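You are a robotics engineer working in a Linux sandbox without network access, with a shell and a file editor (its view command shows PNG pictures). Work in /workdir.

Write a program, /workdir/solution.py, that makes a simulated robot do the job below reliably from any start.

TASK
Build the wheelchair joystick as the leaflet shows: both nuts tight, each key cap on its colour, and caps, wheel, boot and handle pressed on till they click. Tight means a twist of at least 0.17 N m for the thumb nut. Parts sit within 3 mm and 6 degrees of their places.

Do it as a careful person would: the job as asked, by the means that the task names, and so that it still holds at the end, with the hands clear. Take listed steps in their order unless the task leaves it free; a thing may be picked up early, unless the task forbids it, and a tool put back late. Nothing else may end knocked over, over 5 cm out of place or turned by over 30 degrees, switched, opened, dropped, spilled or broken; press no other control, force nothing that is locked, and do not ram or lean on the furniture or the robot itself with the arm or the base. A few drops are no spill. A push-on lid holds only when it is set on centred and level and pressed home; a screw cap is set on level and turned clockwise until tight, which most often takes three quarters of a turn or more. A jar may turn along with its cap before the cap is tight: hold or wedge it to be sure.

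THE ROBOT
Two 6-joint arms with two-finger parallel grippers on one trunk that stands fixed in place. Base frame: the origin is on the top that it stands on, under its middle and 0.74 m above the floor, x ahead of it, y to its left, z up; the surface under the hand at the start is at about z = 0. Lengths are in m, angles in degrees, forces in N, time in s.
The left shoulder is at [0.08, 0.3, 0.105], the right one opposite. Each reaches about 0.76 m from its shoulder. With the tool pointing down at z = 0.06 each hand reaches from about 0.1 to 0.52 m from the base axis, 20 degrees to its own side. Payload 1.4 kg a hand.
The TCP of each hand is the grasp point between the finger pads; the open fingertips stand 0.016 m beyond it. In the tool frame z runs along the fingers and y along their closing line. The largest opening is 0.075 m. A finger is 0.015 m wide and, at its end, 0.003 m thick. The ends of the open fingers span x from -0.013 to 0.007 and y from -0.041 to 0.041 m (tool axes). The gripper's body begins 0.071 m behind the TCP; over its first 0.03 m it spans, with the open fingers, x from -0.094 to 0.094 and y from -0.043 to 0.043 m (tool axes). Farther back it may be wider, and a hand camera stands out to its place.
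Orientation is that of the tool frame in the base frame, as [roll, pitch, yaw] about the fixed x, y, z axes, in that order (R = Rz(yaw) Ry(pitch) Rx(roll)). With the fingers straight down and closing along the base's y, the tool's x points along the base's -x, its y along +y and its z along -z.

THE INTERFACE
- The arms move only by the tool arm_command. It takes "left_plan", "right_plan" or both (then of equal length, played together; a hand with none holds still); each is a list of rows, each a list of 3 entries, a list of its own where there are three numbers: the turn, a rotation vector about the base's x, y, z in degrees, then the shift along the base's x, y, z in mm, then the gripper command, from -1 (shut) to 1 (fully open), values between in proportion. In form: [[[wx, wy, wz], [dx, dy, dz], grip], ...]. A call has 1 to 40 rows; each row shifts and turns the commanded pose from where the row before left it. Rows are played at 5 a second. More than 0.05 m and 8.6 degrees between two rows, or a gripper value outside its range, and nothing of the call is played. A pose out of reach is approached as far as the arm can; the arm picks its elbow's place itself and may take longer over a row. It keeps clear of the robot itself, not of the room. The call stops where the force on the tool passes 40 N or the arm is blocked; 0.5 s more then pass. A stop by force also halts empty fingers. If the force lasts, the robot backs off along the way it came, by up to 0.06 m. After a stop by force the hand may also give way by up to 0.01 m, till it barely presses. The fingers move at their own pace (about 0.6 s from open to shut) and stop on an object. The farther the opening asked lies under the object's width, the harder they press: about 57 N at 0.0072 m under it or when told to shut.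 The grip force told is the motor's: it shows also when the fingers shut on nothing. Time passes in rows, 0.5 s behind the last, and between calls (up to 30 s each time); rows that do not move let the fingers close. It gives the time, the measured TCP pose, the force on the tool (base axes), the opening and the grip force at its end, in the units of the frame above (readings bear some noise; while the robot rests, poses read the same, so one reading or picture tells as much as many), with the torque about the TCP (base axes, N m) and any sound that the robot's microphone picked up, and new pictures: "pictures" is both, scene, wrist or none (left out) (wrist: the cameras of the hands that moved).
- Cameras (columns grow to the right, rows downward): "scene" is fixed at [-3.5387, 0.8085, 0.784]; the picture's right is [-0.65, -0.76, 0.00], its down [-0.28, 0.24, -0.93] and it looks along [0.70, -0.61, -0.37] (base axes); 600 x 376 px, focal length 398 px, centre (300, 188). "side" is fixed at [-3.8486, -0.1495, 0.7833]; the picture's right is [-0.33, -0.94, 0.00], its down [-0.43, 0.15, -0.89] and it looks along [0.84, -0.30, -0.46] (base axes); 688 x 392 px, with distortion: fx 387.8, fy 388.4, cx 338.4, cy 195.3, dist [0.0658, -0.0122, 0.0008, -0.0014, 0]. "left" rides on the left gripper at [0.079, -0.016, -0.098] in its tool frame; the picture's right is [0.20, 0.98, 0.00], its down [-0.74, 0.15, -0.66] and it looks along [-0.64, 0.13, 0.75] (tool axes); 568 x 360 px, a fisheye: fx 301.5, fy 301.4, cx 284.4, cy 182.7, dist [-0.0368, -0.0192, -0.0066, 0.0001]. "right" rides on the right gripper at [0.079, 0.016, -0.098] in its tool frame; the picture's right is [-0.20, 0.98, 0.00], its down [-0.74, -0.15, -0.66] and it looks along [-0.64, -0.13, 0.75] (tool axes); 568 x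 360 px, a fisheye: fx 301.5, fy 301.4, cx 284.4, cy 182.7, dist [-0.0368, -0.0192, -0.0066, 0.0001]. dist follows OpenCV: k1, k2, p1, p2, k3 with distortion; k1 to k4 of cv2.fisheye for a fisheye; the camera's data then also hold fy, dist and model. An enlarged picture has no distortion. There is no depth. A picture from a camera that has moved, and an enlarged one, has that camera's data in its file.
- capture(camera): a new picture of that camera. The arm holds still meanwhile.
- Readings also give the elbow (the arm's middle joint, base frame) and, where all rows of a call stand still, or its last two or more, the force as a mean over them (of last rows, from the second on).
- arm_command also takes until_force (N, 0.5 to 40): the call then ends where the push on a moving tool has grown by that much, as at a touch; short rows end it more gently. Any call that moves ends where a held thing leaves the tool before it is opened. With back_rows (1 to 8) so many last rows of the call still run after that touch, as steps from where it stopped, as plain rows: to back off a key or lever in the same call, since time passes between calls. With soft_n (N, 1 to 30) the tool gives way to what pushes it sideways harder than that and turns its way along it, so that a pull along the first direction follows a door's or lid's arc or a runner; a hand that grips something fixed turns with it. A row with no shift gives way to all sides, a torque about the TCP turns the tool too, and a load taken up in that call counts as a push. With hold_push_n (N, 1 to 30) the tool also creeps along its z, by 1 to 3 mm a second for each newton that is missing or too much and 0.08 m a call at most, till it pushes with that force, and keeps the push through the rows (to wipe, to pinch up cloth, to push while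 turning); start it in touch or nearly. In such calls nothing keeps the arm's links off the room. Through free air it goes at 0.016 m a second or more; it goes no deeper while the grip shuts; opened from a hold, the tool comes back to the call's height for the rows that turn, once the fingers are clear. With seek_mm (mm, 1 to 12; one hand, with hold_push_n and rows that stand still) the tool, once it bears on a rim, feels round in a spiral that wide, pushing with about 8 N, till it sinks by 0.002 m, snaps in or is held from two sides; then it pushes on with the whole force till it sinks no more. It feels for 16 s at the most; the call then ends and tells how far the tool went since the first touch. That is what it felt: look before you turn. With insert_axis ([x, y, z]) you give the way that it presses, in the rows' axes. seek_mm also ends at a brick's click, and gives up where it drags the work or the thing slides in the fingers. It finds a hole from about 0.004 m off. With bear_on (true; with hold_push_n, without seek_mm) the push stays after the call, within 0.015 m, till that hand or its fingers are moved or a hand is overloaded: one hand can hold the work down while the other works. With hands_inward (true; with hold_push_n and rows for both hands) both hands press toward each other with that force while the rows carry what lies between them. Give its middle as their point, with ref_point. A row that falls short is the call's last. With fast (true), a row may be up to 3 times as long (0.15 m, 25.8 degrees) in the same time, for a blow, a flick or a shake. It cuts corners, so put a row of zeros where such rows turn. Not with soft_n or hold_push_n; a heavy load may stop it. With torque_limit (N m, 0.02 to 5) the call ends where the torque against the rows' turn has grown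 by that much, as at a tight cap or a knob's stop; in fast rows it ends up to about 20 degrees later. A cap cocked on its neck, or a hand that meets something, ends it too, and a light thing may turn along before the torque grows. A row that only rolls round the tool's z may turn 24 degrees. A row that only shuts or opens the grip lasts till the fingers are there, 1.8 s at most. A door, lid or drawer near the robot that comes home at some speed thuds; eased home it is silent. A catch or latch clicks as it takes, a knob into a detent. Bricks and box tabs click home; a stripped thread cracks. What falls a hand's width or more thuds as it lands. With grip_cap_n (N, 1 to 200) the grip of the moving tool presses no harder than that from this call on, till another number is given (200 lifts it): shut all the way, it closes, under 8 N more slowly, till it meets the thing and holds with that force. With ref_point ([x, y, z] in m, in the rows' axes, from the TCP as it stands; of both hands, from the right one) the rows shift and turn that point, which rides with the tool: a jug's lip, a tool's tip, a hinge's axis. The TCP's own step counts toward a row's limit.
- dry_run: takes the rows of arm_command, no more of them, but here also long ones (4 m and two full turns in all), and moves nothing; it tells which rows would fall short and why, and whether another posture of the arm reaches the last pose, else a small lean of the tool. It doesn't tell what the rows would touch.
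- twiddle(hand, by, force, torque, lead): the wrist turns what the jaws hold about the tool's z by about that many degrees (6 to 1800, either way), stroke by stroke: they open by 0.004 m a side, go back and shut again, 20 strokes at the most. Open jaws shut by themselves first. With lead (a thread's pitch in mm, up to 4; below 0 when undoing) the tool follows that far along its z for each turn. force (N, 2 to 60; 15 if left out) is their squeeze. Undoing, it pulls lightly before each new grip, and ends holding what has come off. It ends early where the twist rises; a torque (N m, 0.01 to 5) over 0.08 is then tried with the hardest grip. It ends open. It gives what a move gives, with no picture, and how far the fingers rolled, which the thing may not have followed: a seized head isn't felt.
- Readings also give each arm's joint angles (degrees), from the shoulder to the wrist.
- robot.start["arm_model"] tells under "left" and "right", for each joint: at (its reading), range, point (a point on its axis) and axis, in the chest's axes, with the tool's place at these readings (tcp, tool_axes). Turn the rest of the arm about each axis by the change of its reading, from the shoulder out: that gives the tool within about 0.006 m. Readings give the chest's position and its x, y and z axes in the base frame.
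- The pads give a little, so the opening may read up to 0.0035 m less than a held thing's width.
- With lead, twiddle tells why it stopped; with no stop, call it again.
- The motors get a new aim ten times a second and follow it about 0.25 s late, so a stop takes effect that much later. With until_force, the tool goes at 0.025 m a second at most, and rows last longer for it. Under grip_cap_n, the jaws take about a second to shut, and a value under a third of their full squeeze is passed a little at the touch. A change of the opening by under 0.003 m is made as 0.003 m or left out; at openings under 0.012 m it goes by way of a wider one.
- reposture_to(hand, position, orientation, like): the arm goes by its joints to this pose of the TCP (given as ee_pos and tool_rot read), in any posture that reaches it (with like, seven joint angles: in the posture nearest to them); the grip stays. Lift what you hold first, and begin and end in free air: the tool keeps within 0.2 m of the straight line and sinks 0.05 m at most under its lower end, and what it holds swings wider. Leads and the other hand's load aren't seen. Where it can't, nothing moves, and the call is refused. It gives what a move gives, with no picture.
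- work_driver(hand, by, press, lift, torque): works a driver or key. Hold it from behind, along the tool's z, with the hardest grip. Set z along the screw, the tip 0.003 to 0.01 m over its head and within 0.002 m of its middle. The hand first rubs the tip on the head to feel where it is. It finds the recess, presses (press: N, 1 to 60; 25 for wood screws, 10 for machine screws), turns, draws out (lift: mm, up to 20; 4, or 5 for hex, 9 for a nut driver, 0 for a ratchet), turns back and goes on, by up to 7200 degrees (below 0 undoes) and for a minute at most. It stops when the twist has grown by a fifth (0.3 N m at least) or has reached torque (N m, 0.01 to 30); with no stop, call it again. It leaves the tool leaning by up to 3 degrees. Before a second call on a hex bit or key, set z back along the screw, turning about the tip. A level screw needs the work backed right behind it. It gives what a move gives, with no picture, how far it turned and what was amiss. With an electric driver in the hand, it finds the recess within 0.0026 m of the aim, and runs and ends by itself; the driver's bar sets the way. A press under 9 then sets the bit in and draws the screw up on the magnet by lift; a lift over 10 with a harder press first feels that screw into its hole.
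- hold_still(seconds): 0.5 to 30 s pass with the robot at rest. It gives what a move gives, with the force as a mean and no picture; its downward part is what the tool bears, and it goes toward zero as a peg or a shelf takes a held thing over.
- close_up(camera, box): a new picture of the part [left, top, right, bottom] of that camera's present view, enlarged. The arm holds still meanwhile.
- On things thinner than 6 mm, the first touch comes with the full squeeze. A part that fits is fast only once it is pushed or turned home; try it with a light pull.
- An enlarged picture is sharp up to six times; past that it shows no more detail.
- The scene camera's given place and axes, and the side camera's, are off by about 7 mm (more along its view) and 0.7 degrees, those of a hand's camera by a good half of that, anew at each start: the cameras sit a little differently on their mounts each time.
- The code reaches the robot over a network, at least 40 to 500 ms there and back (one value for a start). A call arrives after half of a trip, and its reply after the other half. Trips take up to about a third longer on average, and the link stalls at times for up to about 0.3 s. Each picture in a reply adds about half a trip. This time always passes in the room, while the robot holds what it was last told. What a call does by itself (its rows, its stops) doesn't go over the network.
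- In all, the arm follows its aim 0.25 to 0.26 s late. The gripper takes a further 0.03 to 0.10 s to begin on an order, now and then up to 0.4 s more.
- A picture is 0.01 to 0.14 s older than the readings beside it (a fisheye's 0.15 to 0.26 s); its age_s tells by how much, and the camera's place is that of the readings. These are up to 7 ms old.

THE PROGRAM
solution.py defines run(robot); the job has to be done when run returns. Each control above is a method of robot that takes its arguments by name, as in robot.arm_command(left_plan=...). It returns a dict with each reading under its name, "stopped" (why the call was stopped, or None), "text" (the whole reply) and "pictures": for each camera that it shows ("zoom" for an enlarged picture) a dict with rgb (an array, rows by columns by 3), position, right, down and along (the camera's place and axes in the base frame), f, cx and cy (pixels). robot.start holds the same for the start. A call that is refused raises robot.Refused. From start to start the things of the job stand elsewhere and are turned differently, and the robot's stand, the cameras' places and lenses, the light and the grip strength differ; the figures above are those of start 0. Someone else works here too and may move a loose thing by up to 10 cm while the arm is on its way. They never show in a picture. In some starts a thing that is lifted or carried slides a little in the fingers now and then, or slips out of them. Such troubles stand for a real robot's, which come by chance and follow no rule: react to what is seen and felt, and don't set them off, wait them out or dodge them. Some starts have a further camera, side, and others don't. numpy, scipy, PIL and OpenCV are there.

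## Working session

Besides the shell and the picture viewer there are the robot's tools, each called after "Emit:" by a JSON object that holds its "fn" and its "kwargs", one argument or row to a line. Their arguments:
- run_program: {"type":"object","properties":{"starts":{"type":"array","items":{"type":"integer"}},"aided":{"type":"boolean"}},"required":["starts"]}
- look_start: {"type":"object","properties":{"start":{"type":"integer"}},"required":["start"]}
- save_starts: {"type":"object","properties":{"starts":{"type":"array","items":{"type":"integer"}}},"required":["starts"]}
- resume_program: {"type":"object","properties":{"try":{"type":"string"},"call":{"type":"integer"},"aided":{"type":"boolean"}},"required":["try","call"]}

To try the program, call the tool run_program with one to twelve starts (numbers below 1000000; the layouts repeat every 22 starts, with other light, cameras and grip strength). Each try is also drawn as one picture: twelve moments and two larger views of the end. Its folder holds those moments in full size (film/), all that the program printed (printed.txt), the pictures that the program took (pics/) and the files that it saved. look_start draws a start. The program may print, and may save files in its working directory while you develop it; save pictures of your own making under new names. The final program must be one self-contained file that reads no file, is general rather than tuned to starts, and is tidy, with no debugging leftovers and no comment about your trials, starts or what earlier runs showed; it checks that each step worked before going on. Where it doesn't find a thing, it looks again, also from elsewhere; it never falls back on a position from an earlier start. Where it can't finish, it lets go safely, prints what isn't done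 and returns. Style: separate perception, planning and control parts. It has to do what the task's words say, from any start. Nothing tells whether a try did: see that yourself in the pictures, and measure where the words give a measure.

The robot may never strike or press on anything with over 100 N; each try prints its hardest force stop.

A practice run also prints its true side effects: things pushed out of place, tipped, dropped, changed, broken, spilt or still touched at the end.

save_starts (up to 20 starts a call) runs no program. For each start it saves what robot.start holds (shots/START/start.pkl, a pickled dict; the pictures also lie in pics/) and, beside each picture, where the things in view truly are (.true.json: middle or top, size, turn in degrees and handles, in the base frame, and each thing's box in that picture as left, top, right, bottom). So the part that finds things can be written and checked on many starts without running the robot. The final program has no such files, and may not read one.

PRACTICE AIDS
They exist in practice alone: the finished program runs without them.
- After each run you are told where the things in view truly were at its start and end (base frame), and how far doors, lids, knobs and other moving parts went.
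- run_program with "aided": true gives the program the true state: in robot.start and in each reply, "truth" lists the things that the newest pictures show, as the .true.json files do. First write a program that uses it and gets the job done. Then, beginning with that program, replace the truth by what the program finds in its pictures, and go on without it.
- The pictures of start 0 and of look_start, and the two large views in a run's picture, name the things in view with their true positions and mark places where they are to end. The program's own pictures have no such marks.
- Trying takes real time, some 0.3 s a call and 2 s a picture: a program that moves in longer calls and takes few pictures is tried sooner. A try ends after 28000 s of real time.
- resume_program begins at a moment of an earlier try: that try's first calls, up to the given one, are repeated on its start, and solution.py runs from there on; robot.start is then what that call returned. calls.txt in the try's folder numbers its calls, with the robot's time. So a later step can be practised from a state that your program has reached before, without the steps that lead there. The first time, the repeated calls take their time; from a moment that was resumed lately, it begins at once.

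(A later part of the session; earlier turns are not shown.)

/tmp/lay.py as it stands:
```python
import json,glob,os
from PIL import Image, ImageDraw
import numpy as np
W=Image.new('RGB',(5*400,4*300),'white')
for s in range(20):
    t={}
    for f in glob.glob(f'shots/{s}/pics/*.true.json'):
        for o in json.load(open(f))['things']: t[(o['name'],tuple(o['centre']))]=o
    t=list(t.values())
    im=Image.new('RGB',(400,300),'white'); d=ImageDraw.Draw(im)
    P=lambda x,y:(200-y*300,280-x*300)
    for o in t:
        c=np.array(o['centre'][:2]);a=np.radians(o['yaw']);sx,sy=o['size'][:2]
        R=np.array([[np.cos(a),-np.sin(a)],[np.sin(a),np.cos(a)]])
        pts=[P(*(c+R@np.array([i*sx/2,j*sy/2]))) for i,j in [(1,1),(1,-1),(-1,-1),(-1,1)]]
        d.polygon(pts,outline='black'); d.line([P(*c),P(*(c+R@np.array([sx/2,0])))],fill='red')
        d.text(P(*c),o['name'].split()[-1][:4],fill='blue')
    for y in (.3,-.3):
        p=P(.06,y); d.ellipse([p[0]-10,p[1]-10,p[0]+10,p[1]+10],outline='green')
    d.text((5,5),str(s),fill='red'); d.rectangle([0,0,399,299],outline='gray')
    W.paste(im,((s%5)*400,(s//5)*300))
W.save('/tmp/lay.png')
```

```bash
cd /workdir && cat src/g_control.py src/h_job.py dev/harness.py dev/xlib.py dev/x_survey.py dev/sh.sh dev/txt.py
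```

```text
# ======================================================================================================================
# Control: moving one arm
# ======================================================================================================================

class Arm:
    """One arm with its gripper and camera. Poses given to it and read from it are true ones, not the motors'."""

    def __init__(self, robot, name):
        self.robot, self.name, self.reply = robot, name, robot.start
        self.linkage = Linkage(robot.start["arm_model"][name], np.array(robot.start["chest position"]))
        self.lens = Picture(robot.start["pictures"][name])
        self.calibration = Calibration(self.linkage, inverse(self.told) @ self.lens.told)
        self.aim = self.told
        self.opening = OPEN
        self.held = self.hold = None
        self.sounds = []

    def read(self, what):
        return np.array(self.reply[f"{self.name}_{what}"], float)

    @property
    def told(self):
        return pose(self.read("ee_pos"), Rotation.from_euler("xyz", self.read("tool_rot"), degrees=True).as_matrix())

    @property
    def width(self):
        return float(self.read("width"))

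    @property
    def aim_angles(self):
        return self.linkage.angles(self.aim)

    @property
    def aimed(self):
        return self.calibration.true_tool(self.aim_angles)

    @property
    def tool(self):
        return self.calibration.true_tool(self.linkage.angles(self.told))

    def outline_points(self):
        points = hand_points(max(self.width, 0))
        return points if self.held is None else np.r_[points, apply(self.hold, self.held.kind.skin)]

    def take(self, reply):
        """Keeps a reply's readings. Tells why the move ended early, if it did."""
        self.reply = reply
        log(self.name, "reply", note(self))  # DEBUG
        trouble = reply["stopped"] or next((key for key in reply if "out of reach" in key), None)
        if trouble:
            self.aim = self.told
        return trouble

    def rows(self, aims):
        steps = (step_between(a, b) for a, b in zip([self.aim, *aims], aims))
        return [[(step[:3] / DEG).tolist(), (step[3:] / MM).tolist(), 2 * self.opening / OPEN - 1] for step in steps]

    def can_follow(self, path):
        """Asks the robot whether a path of motor angles keeps clear of the robot itself."""
        picks = np.unique(np.linspace(0, len(path) - 1, 30).round().astype(int))
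        reply = self.robot.dry_run(**{f"{self.name}_plan": self.rows([self.linkage.tool(path[k]) for k in picks])})
        log("dry", reply["text"][:200])  # DEBUG
        return "would fall short" not in reply["text"]

    def play(self, aims, **options):
        """Plays one row for each motor pose."""
        for first in range(0, len(aims), 40):
            rows, self.aim = self.rows(aims[first:first + 40]), aims[first:first + 40][-1]
            trouble = self.take(self.robot.arm_command(**{f"{self.name}_plan": rows}, **options))
            if trouble:
                return trouble
        return None

    def follow(self, path, pace=1.0, rest=2, **options):
        """Follows a path of motor angles, starting and ending gently, then rests for some rows."""
        path = np.array([self.aim_angles] + list(path))
        tools = [self.linkage.tool(angles) for angles in path]
        steps = np.array([step_between(a, b) for a, b in zip(tools, tools[1:])])
        lengths = np.maximum(np.linalg.norm(steps[:, 3:], axis=1) / 0.03, np.linalg.norm(steps[:, :3], axis=1) / 0.12)
        marks = np.r_[0, np.cumsum(lengths / pace + 1e-9)]
        ramp = [0.25, 0.5, 0.75] if marks[-1] > 2 else []
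        rows = np.r_[ramp, np.ones(int(np.ceil(max(marks[-1] - 2 * sum(ramp), 0)))), ramp[::-1]]
        times = np.cumsum(rows) / rows.sum() * marks[-1]
        aims = [self.linkage.tool(np.array([np.interp(t, marks, column) for column in path.T])) for t in times]
        return self.play(aims + aims[-1:] * rest, **options)

    def slide(self, goal, pace=0.5, rest=2, **options):
        """Moves the tool in a straight line."""
        path = straight(self, self.aimed, goal)
        if path is None:
            raise Setback("a straight move is out of reach")
        return self.follow(path, pace, rest, **options)

    def guide(self, goal, pace=0.5, rest=3, **options):
        """Moves the tool by what it lacks to a pose, which makes up for how it trails its aim."""
        return self.slide(nudge(self.aimed, step_between(self.tool, goal)), pace, rest, **options)

    def set_opening(self, opening, rows=2, **options):
        self.opening = float(np.clip(opening, 0, OPEN))
        return self.play([self.aim] * rows, **options)

    def snap(self, points=None):
        """A picture from the hand's camera: the whole view, or enlarged round some points."""
        box = None
        if points is not None:
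            self.lens.camera = self.tool @ self.calibration.mount
            pixels = np.clip(self.lens.pixels(points), 0, self.lens.size)
            low, high = pixels.min(0) - 6, pixels.max(0) + 6
            side = max((high - low).max(), 90)
            if side < 300:
                corner = np.clip((low + high - side) / 2, 0, self.lens.size - side - 1)
                box = [int(value) for value in np.r_[corner, corner + side]]
        if box is None:
            picture = Picture(self.robot.capture(camera=self.name)["pictures"][self.name])
        else:
            picture = Picture(self.robot.close_up(camera=self.name, box=box)["pictures"]["zoom"])
        picture.calibration, picture.opening, picture.told_tool = self.calibration, self.width, self.told
        self.calibration.place(picture)
        if self.calibration.table_colour is not None:
            weigh_light(picture)
        return picture


# ======================================================================================================================
# The job
# ======================================================================================================================

SURVEY = [(0.17, 0.14, 5, 0, 35), (0.16, 0.22, 25, 15, 0), (0.28, 0.135, 8, 0, -80),
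          (0.17, 0.14, 5, 0, -35), (0.16, 0.22, 25, -15, 0), (0.3, 0.135, 8, 0, 70)]


class Job:
    def __init__(self, robot):
        self.right, self.left = self.arms = Arm(robot, "right"), Arm(robot, "left")
        self.world = World(self.arms)

    def travel(self, arm, goal, margin=15 * MM):
        path = next((path for path in routes(self.world, arm, goal, margin) if arm.can_follow(path)), None)
        if path is None:
            raise Setback("there is no free way for the hand")
        if arm.follow(path, rest=3):
            raise Setback("the hand was stopped on its way")

    def look_round(self, arm, bearings, margin):
        """Pictures from many postures along a ring round the arm's base."""
        pictures = []
        for bearing, (radius, *rest) in zip(bearings, itertools.cycle(SURVEY)):
            for shorter in (0, 0.04, 0.08, 0.14):
                goal = stance(arm, bearing, radius - shorter, *rest)
                angles = reach(arm, goal)
                if angles is None or clearance(self.world, arm, angles, arm.outline_points()) < margin:
                    continue
                try:
                    self.travel(arm, goal, margin)
                except Setback:
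                    continue
                pictures.append(arm.snap())
                break
        return pictures

    def park(self, arm):
        self.travel(arm, stance(arm, -25, 0.15, 0.16, 10))

    def survey(self):
        """Calibrates both arms and finds the leaflet, the parts and the bare table."""
        world, pictures = self.world, []
        self.right.slide(stance(self.right, 0, 0.25, 0.14, 5))
        for arm, bearings, margin in ((self.right, np.linspace(-95, 100, 17), 0.015),
                                      (self.left, np.linspace(-45, 100, 13), 0.04)):
            escape = way_out(world, arm, margin)
            if escape:
                arm.follow(escape, 0.5)
            own = self.look_round(arm, bearings, margin)
            learn_hand(arm.calibration, own)
            pictures += own
            world.leaflet = find_leaflet(calibrate(pictures))
            self.park(arm)
        chart = Chart(pictures, world.fixtures)
        for kind in PARTS:
            world.things += filter(None, [find(chart, [kind], world.things)])
        before = [picture.camera for picture in pictures]
        world.leaflet = find_leaflet(calibrate(pictures, anchors_of(world.things, pictures)))
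        for thing in world.things:
            view = best_views(pictures, thing.pose, thing.kind, 1)[0]
            thing.pose = view.camera @ inverse(before[pictures.index(view)]) @ thing.pose
            rest_on_table(thing, pictures, world.bodies(thing))
        world.learn_table(Chart(pictures, world.fixtures))
        log("found", [(thing.kind.name, thing.pose[:3, 3] / MM) for thing in world.things])  # DEBUG


# ---- development harness (not in the final file)
import os, pickle, time, traceback, glob, json
cv2.setNumThreads(1)
np.set_printoptions(precision=2, suppress=True, linewidth=250)
U = np.repeat([DEG, MM], 3)
_LOG = {'f': None, 'n': 0}
def log(*a):
    s = ' '.join(f'{x:.3f}' if isinstance(x, (float, np.floating)) else str(x) for x in a)
    if _LOG['f']: _LOG['f'].write(f"[{_LOG['n']}] {s}\n"); _LOG['f'].flush()
    elif not _LOG.get('quiet'): print(s)
def note(arm):
    r = arm.reply
    extra = {k: v for k, v in r.items() if not k.startswith(('left_', 'right_', 'chest', 'left j', 'right j')) and k not in ('text', 'pictures', 'truth', 'clock', 'stopped', 'arm_model')}
    return f"t={r['clock']} z={arm.tool[2,3]/MM:.1f} lag={step_between(arm.aim, arm.told)/U} F={arm.read('force')} Tz={arm.read('wrist_torque')} w={arm.width/MM:.0f} gf={arm.read('grasp_force')} stop={r['stopped']} {extra or ''}"
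class Recorder:
    def __init__(s, robot, first=0):
        s.robot, s.start, s.Refused = robot, robot.start, robot.Refused
        s.f = open('calls.pkl', 'wb'); _LOG['f'] = open('log.txt', 'w'); _LOG['n'] = first; s.truth = {}
        pickle.dump(('start', {}, robot.start), s.f); s.last = robot.start
    def __getattr__(s, name):
        def call(**k):
            _LOG['n'] += 1
            r = getattr(s.robot, name)(**k); s.last = r
            pickle.dump((name, k, r), s.f); s.f.flush()
            return r
        return call
class Replay:
    class Refused(Exception): pass
    def __init__(s, folder):
        s.f = open(folder + '/calls.pkl', 'rb'); s.start = pickle.load(s.f)[2]
    def __getattr__(s, name):
        def call(**k):
            n, _, r = pickle.load(s.f); _LOG['n'] += 1; s.last = r
            if n != name: raise EOFError(f'replay diverged at {_LOG["n"]}: {n} vs {name}')
            return r
        return call
def calls(folder):
    f = open(folder + '/calls.pkl', 'rb')
    while True:
        try: yield pickle.load(f)
        except EOFError: return
ALLKINDS = lambda: {v.name: v for v in list(globals().values()) + list(CAPS.values()) + [k for v in globals().values() if isinstance(v, dict) for l in v.values() if isinstance(l, (list, tuple)) for k in l] if isinstance(v, Kind)}
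class _P(pickle.Pickler):
    def persistent_id(s, o):
        if isinstance(o, Kind): return ('kind', o.name)
        if isinstance(o, (Recorder, Replay)): return ('robot', 0)
        if isinstance(o, type) and globals().get(o.__name__) is o: return ('class', o.__name__)
        if isinstance(o, dict) and 'pictures' in o and o['pictures']: return ('reply', {k: v for k, v in o.items() if k != 'pictures'})
def dump_state(job, name=None):
    name = name or f"state_{_LOG['n']}.pkl"
    with open(name, 'wb') as f: _P(f).dump(job)
    log('STATE', name)
def load_state(path, robot):
    class L(pickle.Unpickler):
        def persistent_load(s, i): return {'kind': lambda: ALLKINDS()[i[1]], 'robot': lambda: robot, 'class': lambda: globals()[i[1]], 'reply': lambda: i[1]}[i[0]]()
    return L(open(path, 'rb')).load()
def resume(robot, path):
    return load_state('/workdir/runs/' + path, Recorder(robot, int(path.split('_')[-1][:-4])))
def truth(job, *names):
    r = job.right.robot.last
    return [(t['name'], t['centre'], t['yaw'], t['tilt'], t['foot_top_z']) for t in r.get('truth', []) if not names or any(n in t['name'] for n in names)]
def overlay(pic,scene,gain=1.6,up=1,all_=False):
    im=(255*(pic.rgb/255.)**(1/gain)).astype('uint8'); im=cv2.resize(im,None,fx=up,fy=up,interpolation=cv2.INTER_CUBIC)
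    for k,(pieces,fr) in enumerate(scene):
        if all_:
            for pc in pieces:
                a,b=pc.outline(apply(inverse(fr),pic.camera[:3,3]))
                for p,q in zip(a,b):
                    uv=(pic.pixels(apply(fr,np.linspace(p,q,6)))+.5)*up-.5; cv2.polylines(im,[np.int32(np.clip(uv,-3e3,3e3)*16)],False,(255,0,255),1,cv2.LINE_AA,4)
        else:
            P=visible_outline(pic,pieces,fr,scene[:k]+scene[k+1:])[0]
            if len(P):
                for u in (pic.pixels(P)+.5)*up-.5: cv2.circle(im,tuple(np.int32(u*16)),12,[(255,0,255),(0,255,255),(255,255,0),(0,255,0)][k%4],-1,cv2.LINE_AA,4)
    return im
def refit(job,arm,thing,spread=(0.4,0.4,3,4,4,1),zoom=True):
    pic=arm.snap(apply(thing.pose,thing.kind.box*1.0+np.sign(thing.kind.box-thing.kind.box.mean(0))*0.008) if zoom else None)
    f=fit_outline([pic],thing.kind.pieces,thing.pose,spread,job.world.bodies(thing)+[pic.hand],np.array([6,4,2,1,0.6])*MM)
    log('refit',thing.kind.name,step_between(thing.pose,f.pose)/U,f.support,f.length/MM,'z',f.pose[2,3]/MM,'tilt',tilt_of(f.pose),'sd',np.sqrt(np.diag(np.linalg.inv(f.information+np.diag((np.array(spread)*U)**-2.))))/U)
    cv2.imwrite(f"ov_{_LOG['n']}.png",overlay(pic,[(thing.kind.pieces,f.pose),pic.hand])[...,::-1])
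    if f.good(): thing.pose=f.pose
    return f
def inhand(job,arm):
    thing=arm.held; thing.pose=arm.tool@arm.hold
    pic=arm.snap(apply(thing.pose,thing.kind.box))
    f=fit_outline([pic],thing.kind.pieces,pic.tool@arm.hold,(0.7,1.5,1,2,0.7,0.8),job.world.bodies(thing)+[pic.hand],np.array([3,2,1,0.6])*MM,axes=pic.tool)
    new=inverse(pic.tool)@f.pose
    log('inhand',thing.kind.name,step_between(arm.hold,new)/U,f.support,f.length/MM,'w',arm.width/MM)
    cv2.imwrite(f"ov_{_LOG['n']}.png",overlay(pic,[(thing.kind.pieces,f.pose),pic.hand])[...,::-1])
    if f.good(): arm.hold=new
def level(frame): return flat_pose(*frame[:2,3],yaw_of(frame),frame[2,3])
def pick(job,thing,g):
    arm=g.arm; rise=hover_height(thing.kind,g.grip); arm.opening=g.opening
    job.travel(arm,above(thing.pose@g.tool,rise,g.lean))
    refit(job,arm,thing)
    goal=level(thing.pose)@g.tool
    for h in (rise-8*MM,6*MM,0):
        arm.guide(above(goal,h,g.lean)); log('err',step_between(above(goal,h,g.lean),arm.tool)/U)
    hold=inverse(arm.tool)@thing.pose
    arm.set_opening(0,2)
    want=inverse(g.tool); hold=pose(want[:3,3]+(hold[:3,3]-want[:3,3])*(1,0,1),want[:3,:3])
    arm.held,arm.hold=thing,hold
    lift(arm,rise,g.lean)
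    inhand(job,arm)
def put(job,arm,frame,rise=0.03):
    thing=arm.held; goal=frame@inverse(arm.hold)
    job.travel(arm,above(goal,rise))
    for h in (6*MM,0):
        arm.guide(above(goal,h)); log('err',step_between(above(goal,h),arm.tool)/U)
    arm.set_opening(arm.width+16*MM,2); thing.pose=frame; arm.held=None
    arm.slide(above(arm.aimed,0.06),rest=3)
    refit(job,arm,thing)
def T(job,kind): return next(t for t in job.world.things if t.kind is kind and not t.built)

def lower(job,arm,host,seat,hs,looks=(),**k):
    for h in hs:
        goal=shift(z=h*MM)@level(host.pose)@seat@inverse(arm.hold)
        st=arm.guide(goal,**k); log('   h',h,'part-in-seat',step_between(np.eye(4),inverse(level(host.pose)@seat)@arm.tool@arm.hold)/U)
        if st: return st
        if h in looks: arm.held.pose=arm.tool@arm.hold; refit(job,arm,host,(0.3,0.3,1,2,2,0.7),False); inhand(job,arm)
def release(job,arm,by=10,rise=0.05):
    th=arm.held; th.pose=arm.tool@arm.hold; th.built=True
    arm.set_opening(arm.width+by*MM,2); arm.held=None; arm.slide(above(arm.aimed,rise),rest=3); refit(job,arm,th,(1,1,2,2,2,1.5))
def choose(job,thing,target,yaws=(0,),grip_yaws=None):
    a=job.right; best=(np.inf,)
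    for c,g in grasps_for(job.world,thing,[a],(0,)):
        if c>best[0]: break
        for y in yaws:
            t=target@about('z',y)@g.tool; an=reach(a,t)
            if an is not None and c+abs(an[5])*3<best[0]: best=(c+abs(an[5])*3,g,y)
    log('choose',best[0],best[1].yaw,best[2]); return best[1:]

def lift(arm,rise,lean=0):
    inward=unit((arm.linkage.base-arm.aimed[:3,3])*(1,1,0))
    for d in np.arange(0,0.06,0.005):
        goal=pose(inward*d)@above(arm.aimed,rise,lean)
        if straight(arm,arm.aimed,goal): return arm.slide(goal,rest=3)
GIVE=1/np.array([80,80,80,10,10,10])
def loaded(a,an,f):
    tool,points,axes=a.linkage.joints(an)
    return an-f*np.cross(axes,tool[:3,3]-points)[:,2]*(GIVE+a.calibration.SAG+a.calibration.values[6:12])
def push(a,an,f0,f1,rate=4,rest=2):
    n=int(abs(f1-f0)/rate)+1
    aims=[a.linkage.tool(loaded(a,an,f)) for f in np.linspace(f0,f1,n+1)[1:]]
    return a.play(aims+aims[-1:]*rest)
def spin(a,start,by,drop=0,step=6,f=0,**k):
    n=int(abs(by)/step)+1
    path=[reach(a,shift(z=-drop*i/n)@start@about('z',by*i/n),0) for i in range(0,n+1)]
    if f: push(a,path[0],0,f,rest=1)
    aims=[a.linkage.tool(loaded(a,an,f)) for an in path[1:]]
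    st=a.play(aims+aims[-1:]*2,**k)
    if f and not st: push(a,path[-1],f,0,8,rest=1)
    return st
def run(robot):
    job=Job(Recorder(robot)); job.survey(); dump_state(job)
cd /workdir; d=$(ls -d runs/* | tail -1); sed 's/right reply t=[0-9.]* //; s/stop=None//; s/  */ /g; s/ sd \[.*//' $d/log.txt | grep -v "dry every" | grep -v "] err" | cut -c1-${1:-230}; ls $d/ov_*.png >/dev/null 2>&1 && python3 dev/mont.py 4 400 1 $(ls $d/ov_*.png | sort -V | tail -${2:-8})
import sys,pickle,glob
d=sys.argv[1] if len(sys.argv)>1 and sys.argv[1]!='-' else sorted(glob.glob('/workdir/runs/*'))[-1]
names=sys.argv[2:] 
f=open(d+'/calls.pkl','rb')
while True:
    try: n,k,r=pickle.load(f)
    except EOFError: break
    if n in names or any(x in k for x in names):
        print(n,{a:b for a,b in k.items() if 'plan' not in a},'|',' ; '.join(l for l in r['text'].splitlines() if not l.startswith(('left_','chest','right_e','right_j','right_t'))))
```

```bash
cd /workdir; ls runs/027_start18 runs/027_start18/pics | head -40; for d in runs/027_*; do echo $d $(grep -c "stop=stopped" $d/log.txt) $(grep -c "head pan" $d/log.txt); done; sed 's/  */ /g' runs/027_start18/log.txt | cut -c1-330 | head -30
```

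```text
runs/027_start18:
calls.pkl
calls.txt
film
film.png
log.txt
pics
printed.txt
solution.py
state_102.pkl

runs/027_start18/pics:
000_left.json
000_left.png
000_right.json
000_right.png
000_scene.json
000_scene.png
000_side.json
000_side.png
019_right.json
019_right.png
025_right.json
025_right.png
028_right.json
028_right.png
041_right.json
041_right.png
045_right.json
045_right.png
049_right.json
049_right.png
052_right.json
052_right.png
056_right.json
056_right.png
059_right.json
059_right.png
063_right.json
063_right.png
runs/027_start1 0 0
runs/027_start12 9 38
runs/027_start14 1 32
runs/027_start15 3 0
runs/027_start16 0 0
runs/027_start18 11 39
runs/027_start2 0 0
runs/027_start3 0 0
runs/027_start4 0 31
runs/027_start6 0 0
[1] right reply t=3.0 z=140.0 lag=[ 0. 0.21 -0.2 1.14 -0.6 0.01] F=[1.5 0.8 0.8] Tz=[-0.02 0. -0.03] w=75 gf=0.0 stop=None {'head pan, tilt': [15.2, 64.2]}
[2] dry every row is in reach
[3] right reply t=6.3 z=161.1 lag=[ -1.03 -9.13 92.47 223.59 84.1 21.55] F=[-1. 0.7 -0.3] Tz=[ 0.03 -0.03 0.03] w=75 gf=0.1 stop=stopped in row 11 (right hand): the arm was blocked (forearm on something outside); the commanded pose is now the measured one {'the right forearm leant on something, up to 30 N': '', 'head pan, tilt':
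[4] dry every row is in reach
[5] right reply t=8.4 z=162.2 lag=[ -0.09 -7.54 87.62 203.85 45.35 22.72] F=[ 1.1 -0.2 0.1] Tz=[ 0.03 -0.03 0.05] w=75 gf=0.1 stop=stopped in row 5 (right hand): the arm was blocked (forearm on something outside); the commanded pose is now the measured one {'the right forearm leant on something, up to 25 N': '', 'head pan, tilt'
[6] dry every row is in reach
[7] right reply t=10.4 z=172.0 lag=[ 18.87 13.33 40.71 149.31 84.81 -48.28] F=[ 1.4 -0.1 2.1] Tz=[0.06 0.08 0.02] w=75 gf=0.1 stop=stopped in row 5 (right hand): the arm was blocked; the commanded pose is now the measured one {'the right forearm leant on something, up to 30 N': '', 'head pan, tilt': [15.2, 64.2], 'stops so far':
[8] dry every row is in reach
[9] right reply t=12.5 z=168.5 lag=[ 15.24 -5.92 -26.31 59.26 169.67 31.93] F=[2.7 1.8 2.1] Tz=[-0.14 -0.03 0.07] w=75 gf=0.1 stop=stopped in row 6 (right hand): the arm was blocked (forearm on something outside); the commanded pose is now the measured one {'the right forearm leant on something, up to 45 N': '', 'head pan, tilt'
[10] dry every row is in reach
[11] right reply t=14.6 z=163.5 lag=[ 9.46 -5.3 -7.92 68.07 104.87 27.65] F=[ 2.1 4.2 -2.8] Tz=[-0.02 0. -0.01] w=75 gf=0.0 stop=stopped in row 5 (right hand): the arm was blocked (forearm on something outside); the commanded pose is now the measured one {'the right forearm leant on something, up to 45 N': '', 'head pan, tilt': 
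[12] dry every row is in reach
[13] right reply t=16.3 z=161.4 lag=[ 7.16 -4.39 -4.68 72.79 60.16 25.9 ] F=[-0.4 0.7 -0.3] Tz=[0.03 0.01 0.05] w=75 gf=0.0 stop=stopped in row 4 (right hand): the arm was blocked (forearm on something outside); the commanded pose is now the measured one {'the right forearm leant on something, up to 28 N': '', 'head pan, tilt': 
[14] dry every row is in reach
[15] right reply t=19.3 z=135.4 lag=[-0.01 -0.09 -0.08 -0.04 -0.5 0.38] F=[0.6 0.7 0.6] Tz=[ 0. 0.03 -0.02] w=75 gf=0.1 stop=None {'the right forearm leant on something, up to 8 N': '', 'head pan, tilt': [15.2, 64.2], 'hardest press of base, trunk or arm so far': '44 N', 'stops so far': 6}
[17] dry every row is in reach
[18] right reply t=21.5 z=154.6 lag=[ -3.8 3.2 26.02 -39.43 12.9 14.55] F=[ 0.3 -0.1 0.1] Tz=[ 0.02 0. -0.02] w=75 gf=0.0 stop=stopped in row 5 (right hand): the arm was blocked (forearm on something outside); the commanded pose is now the measured one {'the right forearm leant on something, up to 19 N': '', 'head pan, tilt': [1
[19] dry every row is in reach
[20] right reply t=24.6 z=145.0 lag=[-0.91 -0.79 0.66 0.15 -0.29 5.02] F=[-0.5 0.6 2.1] Tz=[ 0.04 -0.01 0.04] w=75 gf=0.0 stop=None {'the right forearm leant on something, up to 9 N': '', 'head pan, tilt': [15.2, 64.2], 'hardest press of base, trunk or arm so far': '44 N', 'stops so far': 7}
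[22] dry every row is in reach
[23] right reply t=28.4 z=218.4 lag=[ 0.07 0.43 0.45 -0.25 -0.17 -1.58] F=[-0.9 -0.1 -0.9] Tz=[-0.01 0.01 0.02] w=75 gf=0.0 stop=None {'the right forearm leant on something, up to 12 N': '', 'head pan, tilt': [15.2, 64.2], 'hardest press of base, trunk or arm so far': '44 N', 'stops so far': 7}
[25] dry every row is in reach
[26] right reply t=31.2 z=213.7 lag=[-16.93 5.36 28.23 -82.01 58.03 77.56] F=[-0.8 0.7 0. ] Tz=[ 0.04 0.03 -0.01] w=75 gf=0.0 stop=stopped in row 8 (right hand): the force on the tool passed its limit at 40 N (the readings are from after the stop); the commanded pose is now the measured one {'head pan, tilt': [15.2, 64.2], 'hard
[27] dry every row is in reach
[28] right reply t=33.6 z=191.3 lag=[ -4.43 -1.99 9.52 -12.54 40.89 56.02] F=[ 0.2 3.6 -2.3] Tz=[0.19 0.02 0.02] w=75 gf=0.2 stop=stopped in row 8 (right hand): the arm was blocked (forearm on something outside); the commanded pose is now the measured one {'the right forearm leant on something, up to 46 N': '', 'head pan, tilt':
[29] dry every row is in reach
[30] right reply t=35.8 z=178.1 lag=[-9.01 -9.19 8.11 38.61 6.81 44.1 ] F=[0.7 1.7 0.1] Tz=[-0.02 -0.05 0.02] w=75 gf=0.2 stop=stopped in row 7 (right hand): the arm was blocked (forearm on something outside); the commanded pose is now the measured one {'the right forearm leant on something, up to 41 N': '', 'head pan, tilt': [1
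[31] dry every row is in reach
[32] right reply t=37.4 z=171.9 lag=[ -7.56 -7.11 6.87 66.95 -19.74 37.99] F=[-1.2 0.5 0. ] Tz=[-0.01 -0.01 0.02] w=75 gf=0.0 stop=stopped in row 4 (right hand): the arm was blocked; the commanded pose is now the measured one {'the right forearm leant on something, up to 27 N': '', 'head pan, tilt': [15.2, 64.2], 'hardest press 
[33] dry every row is in reach
```

Emit:
{"fn": "look_start", "kwargs": {
  "start": 18
}}

```text
clock: 0.0
left_ee_pos: [0.3991, 0.2969, 0.1198]
left_tool_rot: [-179.7, -0.8, 180.0]
left_force: [0.3, -0.2, 0.8]
left_wrist_torque: [-0.02, 0.01, 0.0]
left_width: 0.0751
left_grasp_force: 0.0
left_joint angles: [0.3, 25.8, 0.0, 74.2, 80.8, 89.7, 0.3]
left_elbow: [0.1949, 0.299, 0.343]
right_ee_pos: [0.3955, -0.2975, 0.1227]
right_tool_rot: [179.9, -2.1, 179.7]
right_force: [0.8, -0.6, -0.7]
right_wrist_torque: [0.01, 0.01, 0.0]
right_width: 0.0751
right_grasp_force: 0.0
right_joint angles: [0.3, 26.3, 0.0, 73.1, 82.8, 89.9, 0.6]
right_elbow: [0.197, -0.2988, 0.3421]
chest position: [0.0, 0.0002, 0.105]
chest axes: [[1.0, 0.0, 0.0], [0.0, 1.0, 0.0], [0.0, 0.0, 1.0]]
head pan, tilt: [15.2, 64.2]
pictures: runs/028_start18/pics/000_scene.png, runs/028_start18/pics/000_right.png, runs/028_start18/pics/000_left.png, runs/028_start18/pics/000_side.png
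```

View /workdir/runs/028_start18/pics/000_scene.png

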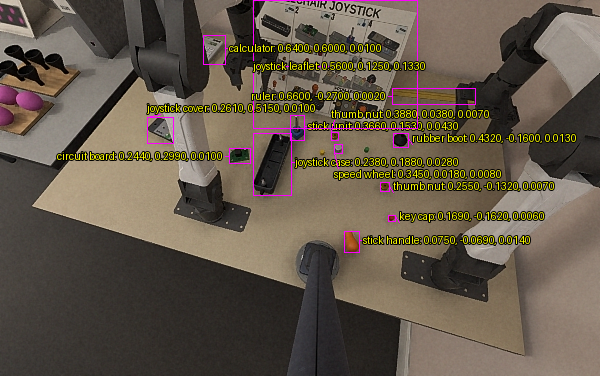

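View /workdir/runs/028_start18/pics/000_side.png

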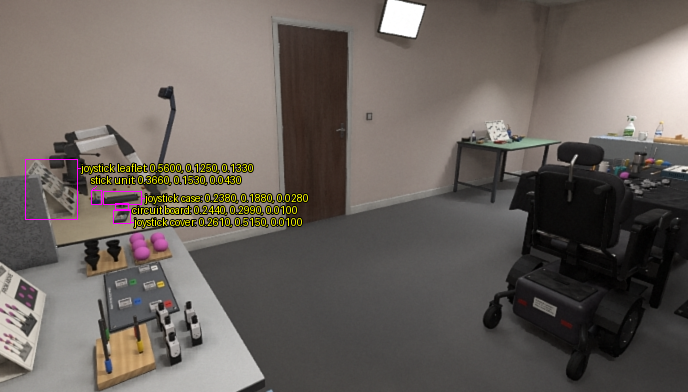

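```bash
cd /workdir && for s in $(seq 0 19); do python3 - <<EOF
import pickle,numpy as np
s=pickle.load(open('shots/$s/start.pkl','rb'))
p=s['pictures']
print($s, list(p), s.get('head pan, tilt'), np.round(p['scene']['position'],3), np.round(p['scene']['along'],2), p['scene']['rgb'].shape, round(p['scene']['f']), np.round(p['side']['position'],2) if 'side' in p else '')
EOF
done; for s in 12 14 15; do echo == $s; grep -E "stopped|leant" runs/027_start$s/log.txt | sed 's/  */ /g' | cut -c1-300 | head -12; done
```

```text
0 ['scene', 'right', 'left', 'side'] None [-3.539  0.808  0.784] [ 0.7  -0.61 -0.37] (376, 600, 3) 398 [-3.85 -0.15  0.78]
1 ['scene', 'right', 'left', 'side'] None [-2.611  2.926  0.71 ] [ 0.38 -0.82 -0.44] (376, 600, 3) 392 [0.13 2.74 0.56]
2 ['scene', 'right', 'left', 'side'] None [-3.512  0.686  0.906] [ 0.7  -0.56 -0.43] (376, 600, 3) 405 [-2.63  1.03  1.16]
3 ['scene', 'right', 'left', 'side'] None [0.365 2.891 0.41 ] [-0.5  -0.86 -0.12] (376, 600, 3) 382 [-2.36  2.62  0.35]
4 ['scene', 'right', 'left', 'side'] [-25.8, 52.3] [-0.088 -0.035  0.632] [ 0.55 -0.27 -0.79] (376, 600, 3) 310 [ 0.44 -0.67  1.19]
5 ['scene', 'right', 'left', 'side'] None [-2.879  1.936  1.257] [ 0.45 -0.79 -0.42] (376, 600, 3) 394 [-1.68 -2.72  0.96]
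6 ['scene', 'right', 'left', 'side'] None [-3.74  -0.586  1.025] [ 0.88 -0.06 -0.46] (376, 600, 3) 455 [-3.1   0.08  1.32]
7 ['scene', 'right', 'left', 'side'] None [-1.678  1.608  0.956] [ 0.24 -0.88 -0.42] (376, 600, 3) 336 [-3.3   0.87  1.1 ]
8 ['scene', 'right', 'left', 'side'] None [-2.741  2.101  0.746] [ 0.61 -0.66 -0.44] (376, 600, 3) 413 [0.64 2.48 0.86]
9 ['scene', 'right', 'left', 'side'] None [ 0.739 -0.166  1.211] [-0.6  -0.11 -0.79] (376, 600, 3) 218 [-3.85  0.12  1.6 ]
10 ['scene', 'right', 'left', 'side'] None [-3.135  1.383  0.55 ] [ 0.73 -0.66 -0.19] (376, 600, 3) 516 [-2.34  1.1   1.38]
11 ['scene', 'right', 'left', 'side'] None [0.557 3.373 0.507] [-0.49 -0.86 -0.13] (376, 600, 3) 452 [-2.28  2.81  1.35]
12 ['scene', 'right', 'left', 'side'] [9.7, 63.3] [-0.094  0.011  0.618] [ 0.44  0.08 -0.89] (376, 600, 3) 276 [0.6  2.56 0.64]
13 ['scene', 'right', 'left', 'side'] None [ 0.595 -0.161  1.324] [-0.49  0.29 -0.82] (376, 600, 3) 209 [-2.27  2.44  1.33]
14 ['scene', 'right', 'left', 'side'] [-8.8, 61.8] [-0.092 -0.01   0.619] [ 0.47 -0.07 -0.88] (376, 600, 3) 291 [0.03 3.65 0.9 ]
15 ['scene', 'right', 'left', 'side'] None [0.663 1.056 1.588] [-0.6  -0.21 -0.77] (376, 600, 3) 313 [-2.27 -0.44  1.59]
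16 ['scene', 'right', 'left', 'side'] None [-2.32   2.898  1.013] [ 0.28 -0.87 -0.41] (376, 600, 3) 460 [-1.93  2.73  1.59]
17 ['scene', 'right', 'left', 'side'] None [ 0.759 -0.478  1.482] [-0.58  0.07 -0.81] (376, 600, 3) 246 [-2.66  0.73  1.48]
18 ['scene', 'right', 'left', 'side'] [15.2, 64.2] [-0.097  0.017  0.616] [ 0.42  0.11 -0.9 ] (376, 600, 3) 243 [0.33 2.77 0.71]
19 ['scene', 'right', 'left', 'side'] None [-3.782 -0.188  0.928] [ 0.87 -0.3  -0.38] (376, 600, 3) 516 [-2.6   1.26  0.81]
== 12
[3] right reply t=6.7 z=162.5 lag=[ -1.26 -9.15 86.48 213.39 75.6 22.95] F=[ 0.6 1.9 -0.4] Tz=[ 0.04 -0.01 0.04] w=75 gf=0.1 stop=stopped in row 13 (right hand): the arm was blocked (forearm on something outside); the commanded pose is now the measured one {'the right forearm leant on something, up 
[5] right reply t=8.9 z=162.4 lag=[ -0.89 -7.8 83.57 199.65 35.74 23.02] F=[0.2 1.1 0.3] Tz=[ 0.03 -0.01 -0.04] w=75 gf=0.1 stop=stopped in row 5 (right hand): the arm was blocked (forearm on something outside); the commanded pose is now the measured one {'the right forearm leant on something, up to
[7] right reply t=11.0 z=167.8 lag=[ 17.86 12.21 35.99 154.21 71.21 -52.38] F=[-0.1 2.9 -1. ] Tz=[ 0.06 -0.01 -0.01] w=75 gf=0.1 stop=stopped in row 4 (right hand): the arm was blocked; the commanded pose is now the measured one {'the right forearm leant on something, up to 34 N': '', 'head pan, til
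[9] right reply t=13.5 z=165.7 lag=[ 13.83 -6.9 -29.21 59.56 156.07 29.23] F=[ 0. -0.1 0.1] Tz=[0.24 0.22 0.01] w=75 gf=0.1 stop=stopped in row 6 (right hand): the arm was blocked (forearm on something outside); the commanded pose is now the measured one {'the right forearm leant on something, up to
[11] right reply t=15.9 z=162.0 lag=[ 8.01 -5.38 -7.15 66.17 90.26 26.24] F=[ 0.3 2.5 -0.9] Tz=[0.02 0.03 0.02] w=75 gf=0.0 stop=stopped in row 6 (right hand): the arm was blocked (forearm on something outside); the commanded pose is now the measured one {'the right forearm leant on something, up to
[13] right reply t=17.9 z=159.2 lag=[ 5.31 -5.45 -0.41 75.69 42.36 24. ] F=[ 0.5 1. -0.2] Tz=[ 0.01 -0.02 -0.02] w=75 gf=0.1 stop=stopped in row 4 (right hand): the arm was blocked (hand on something outside); the commanded pose is now the measured one {'the right forearm leant on something, up to 2
[15] right reply t=21.1 z=135.5 lag=[-0.14 0.09 -0.58 -0.64 -2.4 0.48] F=[ 0. -0.9 0.8] Tz=[ 0.03 -0.05 -0.03] w=75 gf=0.1 stop=None {'the right forearm leant on something, up to 7 N': '', 'head pan, tilt': [9.7, 63.3], 'hardest press of base, trunk or arm so far': '45 N', 'stops so far': 6}
[18] right reply t=24.6 z=161.9 lag=[ 2.03 3.13 3.24 -32.43 32.2 21.35] F=[-1.1 1.5 -0.6] Tz=[-0.01 0. -0.02] w=75 gf=0.0 stop=stopped in row 9 (right hand): the arm was blocked; the commanded pose is now the measured one {'the right forearm leant on something, up to 38 N': '', 'head pan, tilt': [9.
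[26] right reply t=34.7 z=183.6 lag=[ -5.36 3.93 16.11 -49.01 52.73 47.66] F=[ 0.5 -0.7 0.3] Tz=[ 0.06 0.02 -0.01] w=75 gf=0.0 stop=stopped in row 10 (right hand): the arm was blocked (forearm on something outside); the commanded pose is now the measured one {'the right forearm leant on something, u
[28] right reply t=37.8 z=170.9 lag=[-5.84 -6.17 6.85 20.76 20.29 36.42] F=[ 2.9 19.7 7.6] Tz=[-0.29 -0.11 -0.05] w=75 gf=0.1 stop=None {'the right forearm leant on something, up to 39 N': '', 'head pan, tilt': [9.7, 63.3], 'hardest press of base, trunk or arm so far': '45 N', 'stops so far': 8}
[31] right reply t=40.1 z=178.0 lag=[ 0.59 -12.32 -38.8 75.35 -55.11 39.55] F=[-1.1 2.3 0.3] Tz=[0.04 0.01 0. ] w=75 gf=0.1 stop=stopped in row 3 (right hand): the arm was blocked (forearm on something outside); the commanded pose is now the measured one {'the right forearm leant on something, up to
[33] right reply t=44.0 z=135.6 lag=[-0.46 0.74 -0.97 -0.92 -4.63 -4.38] F=[-0.7 -1.3 0.8] Tz=[-0.01 0.01 0.02] w=75 gf=0.1 stop=None {'the right forearm leant on something, up to 5 N': '', 'head pan, tilt': [9.7, 63.3], 'hardest press of base, trunk or arm so far': '45 N', 'stops so far': 9}
== 14
[9] right reply t=16.3 z=174.9 lag=[ 1.85 -10.74 -28.17 -47.24 41.27 39.33] F=[-0.4 0.5 0.3] Tz=[0.06 0. 0. ] w=75 gf=0.1 stop=stopped in row 13 (right hand): the arm was blocked; the commanded pose is now the measured one {'the right forearm leant on something, up to 18 N': '', 'head pan, tilt': [-
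== 15
[3] right reply t=7.4 z=154.5 lag=[ 0.28 1.34 36.02 81.59 -2.7 14.55] F=[ 0. 0.5 -0.3] Tz=[0.01 0.02 0.01] w=75 gf=0.1 stop=stopped in row 18 (right hand): the arm was blocked; the commanded pose is now the measured one {'the right forearm leant on something, up to 19 N': '', 'stops so far': 1, 'sto
[11] right reply t=17.9 z=183.9 lag=[ 2.37 -16.04 -40.65 -60.94 53.48 48.13] F=[0.5 0. 0.1] Tz=[ 0.04 0.01 -0.01] w=75 gf=0.1 stop=stopped in row 11 (right hand): the arm was blocked; the commanded pose is now the measured one {'the right forearm leant on something, up to 14 N': '', 'stops so far': 
[13] right reply t=19.6 z=177.1 lag=[ 1.46 -12.31 -30.89 -38.43 11.67 41.85] F=[-0.1 -0.7 0.1] Tz=[ 0.04 0.01 -0.01] w=75 gf=0.0 stop=stopped in row 5 (right hand): the arm was blocked; the commanded pose is now the measured one {'the right forearm leant on something, up to 14 N': '', 'stops so far'
```

```bash
cd /workdir && cat dev/mont.py dev/env.py dev/lay.py; ls shots/12 shots/12/pics; python3 dev/mont.py 2 640 1.3 shots/12/pics/000_scene.png shots/14/pics/000_scene.png shots/15/pics/000_scene.png shots/4/pics/000_scene.png shots/9/pics/000_scene.png shots/13/pics/000_scene.png shots/17/pics/000_scene.png shots/4/pics/000_side.png
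```

```text
import sys,glob
from PIL import Image, ImageDraw
import numpy as np
def mont(files,out='/tmp/a.png',cols=3,w=568,gain=1.0,rot=True):
    ims=[]
    for f in files:
        im=Image.open(f).convert('RGB') if isinstance(f,str) else Image.fromarray(f)
        if gain!=1: im=Image.fromarray((255*(np.asarray(im)/255.)**(1/gain)).astype('uint8'))
        if rot: im=im.rotate(180)
        im=im.resize((w,int(im.height*w/im.width)),Image.LANCZOS)
        if isinstance(f,str): ImageDraw.Draw(im).text((3,3),f.split('/')[-1],fill='yellow')
        ims.append(im)
    h=max(i.height for i in ims); rows=-(-len(ims)//cols)
    W=Image.new('RGB',(cols*w,rows*h))
    for i,im in enumerate(ims): W.paste(im,((i%cols)*w,(i//cols)*h))
    W.save(out)
if __name__=='__main__':
    mont(sys.argv[4:],cols=int(sys.argv[1]),w=int(sys.argv[2]),gain=float(sys.argv[3]))
import os
os.environ['OMP_NUM_THREADS']=os.environ['OPENBLAS_NUM_THREADS']='1'
import glob,pickle,sys,time,json
for _f in sorted(glob.glob('/workdir/src/*.py')): exec(compile(open(_f).read(),_f,'exec'))
exec(open('/workdir/dev/harness.py').read())
exec(open('/workdir/dev/mont.py').read().split('if __name__')[0]); exec(open('/workdir/dev/plot.py').read())
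np.set_printoptions(precision=2,suppress=True,linewidth=200)
def toolpose(r,h): return pose(r[h+'_ee_pos'],Rotation.from_euler('xyz',r[h+'_tool_rot'],degrees=True).as_matrix())
def rectify(pic,frame,xr,yr,ppm=6,grid=10,gain=1.8):
    xs=np.arange(xr[0],xr[1],1/ppm); ys=np.arange(yr[1],yr[0],-1/ppm); X,Y=np.meshgrid(xs,ys)
    uv=pic.pixels(apply(frame,np.c_[X.ravel(),Y.ravel(),0*X.ravel()]*MM)).reshape(*X.shape,2).astype('float32')
    im=cv2.remap(pic.rgb,uv,None,cv2.INTER_CUBIC); im=(255*(im/255.)**(1/gain)).astype('uint8'); o=im.copy()
    for x in np.arange(np.ceil(xr[0]/grid)*grid,xr[1],grid):
        u=int(round((x-xr[0])*ppm)); cv2.line(o,(u,0),(u,9999),(0,255,255),1); cv2.putText(im,f'{x:.0f}',(u+1,10),0,0.33,(255,255,0))
    for y in np.arange(np.ceil(yr[0]/grid)*grid,yr[1],grid):
        u=int(round((yr[1]-y)*ppm)); cv2.line(o,(0,u),(9999,u),(0,255,255),1); cv2.putText(im,f'{y:.0f}',(0,u-1),0,0.33,(255,255,0))
    return cv2.addWeighted(im,0.75,o,0.25,0)
def layout(s):
    out=[]
    for f in sorted(glob.glob(f'/workdir/shots/{s}/pics/*.true.json')):
        for o in json.load(open(f))['things']:
            if not any(o['name']==q['name'] and o['centre']==q['centre'] for q in out): out.append(o)
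    return out
def leafpiece(): return [Piece([(s,y,z) for s in (-210,210) for y,z in ((-96.5,0),(38.5,265),(96.5,0))],PALE)]
shots/12:
pics
start.pkl

shots/12/pics:
000_left.json
000_left.png
000_left.true.json
000_right.json
000_right.png
000_right.true.json
000_scene.json
000_scene.png
000_scene.true.json
000_side.json
000_side.png
000_side.true.json
```

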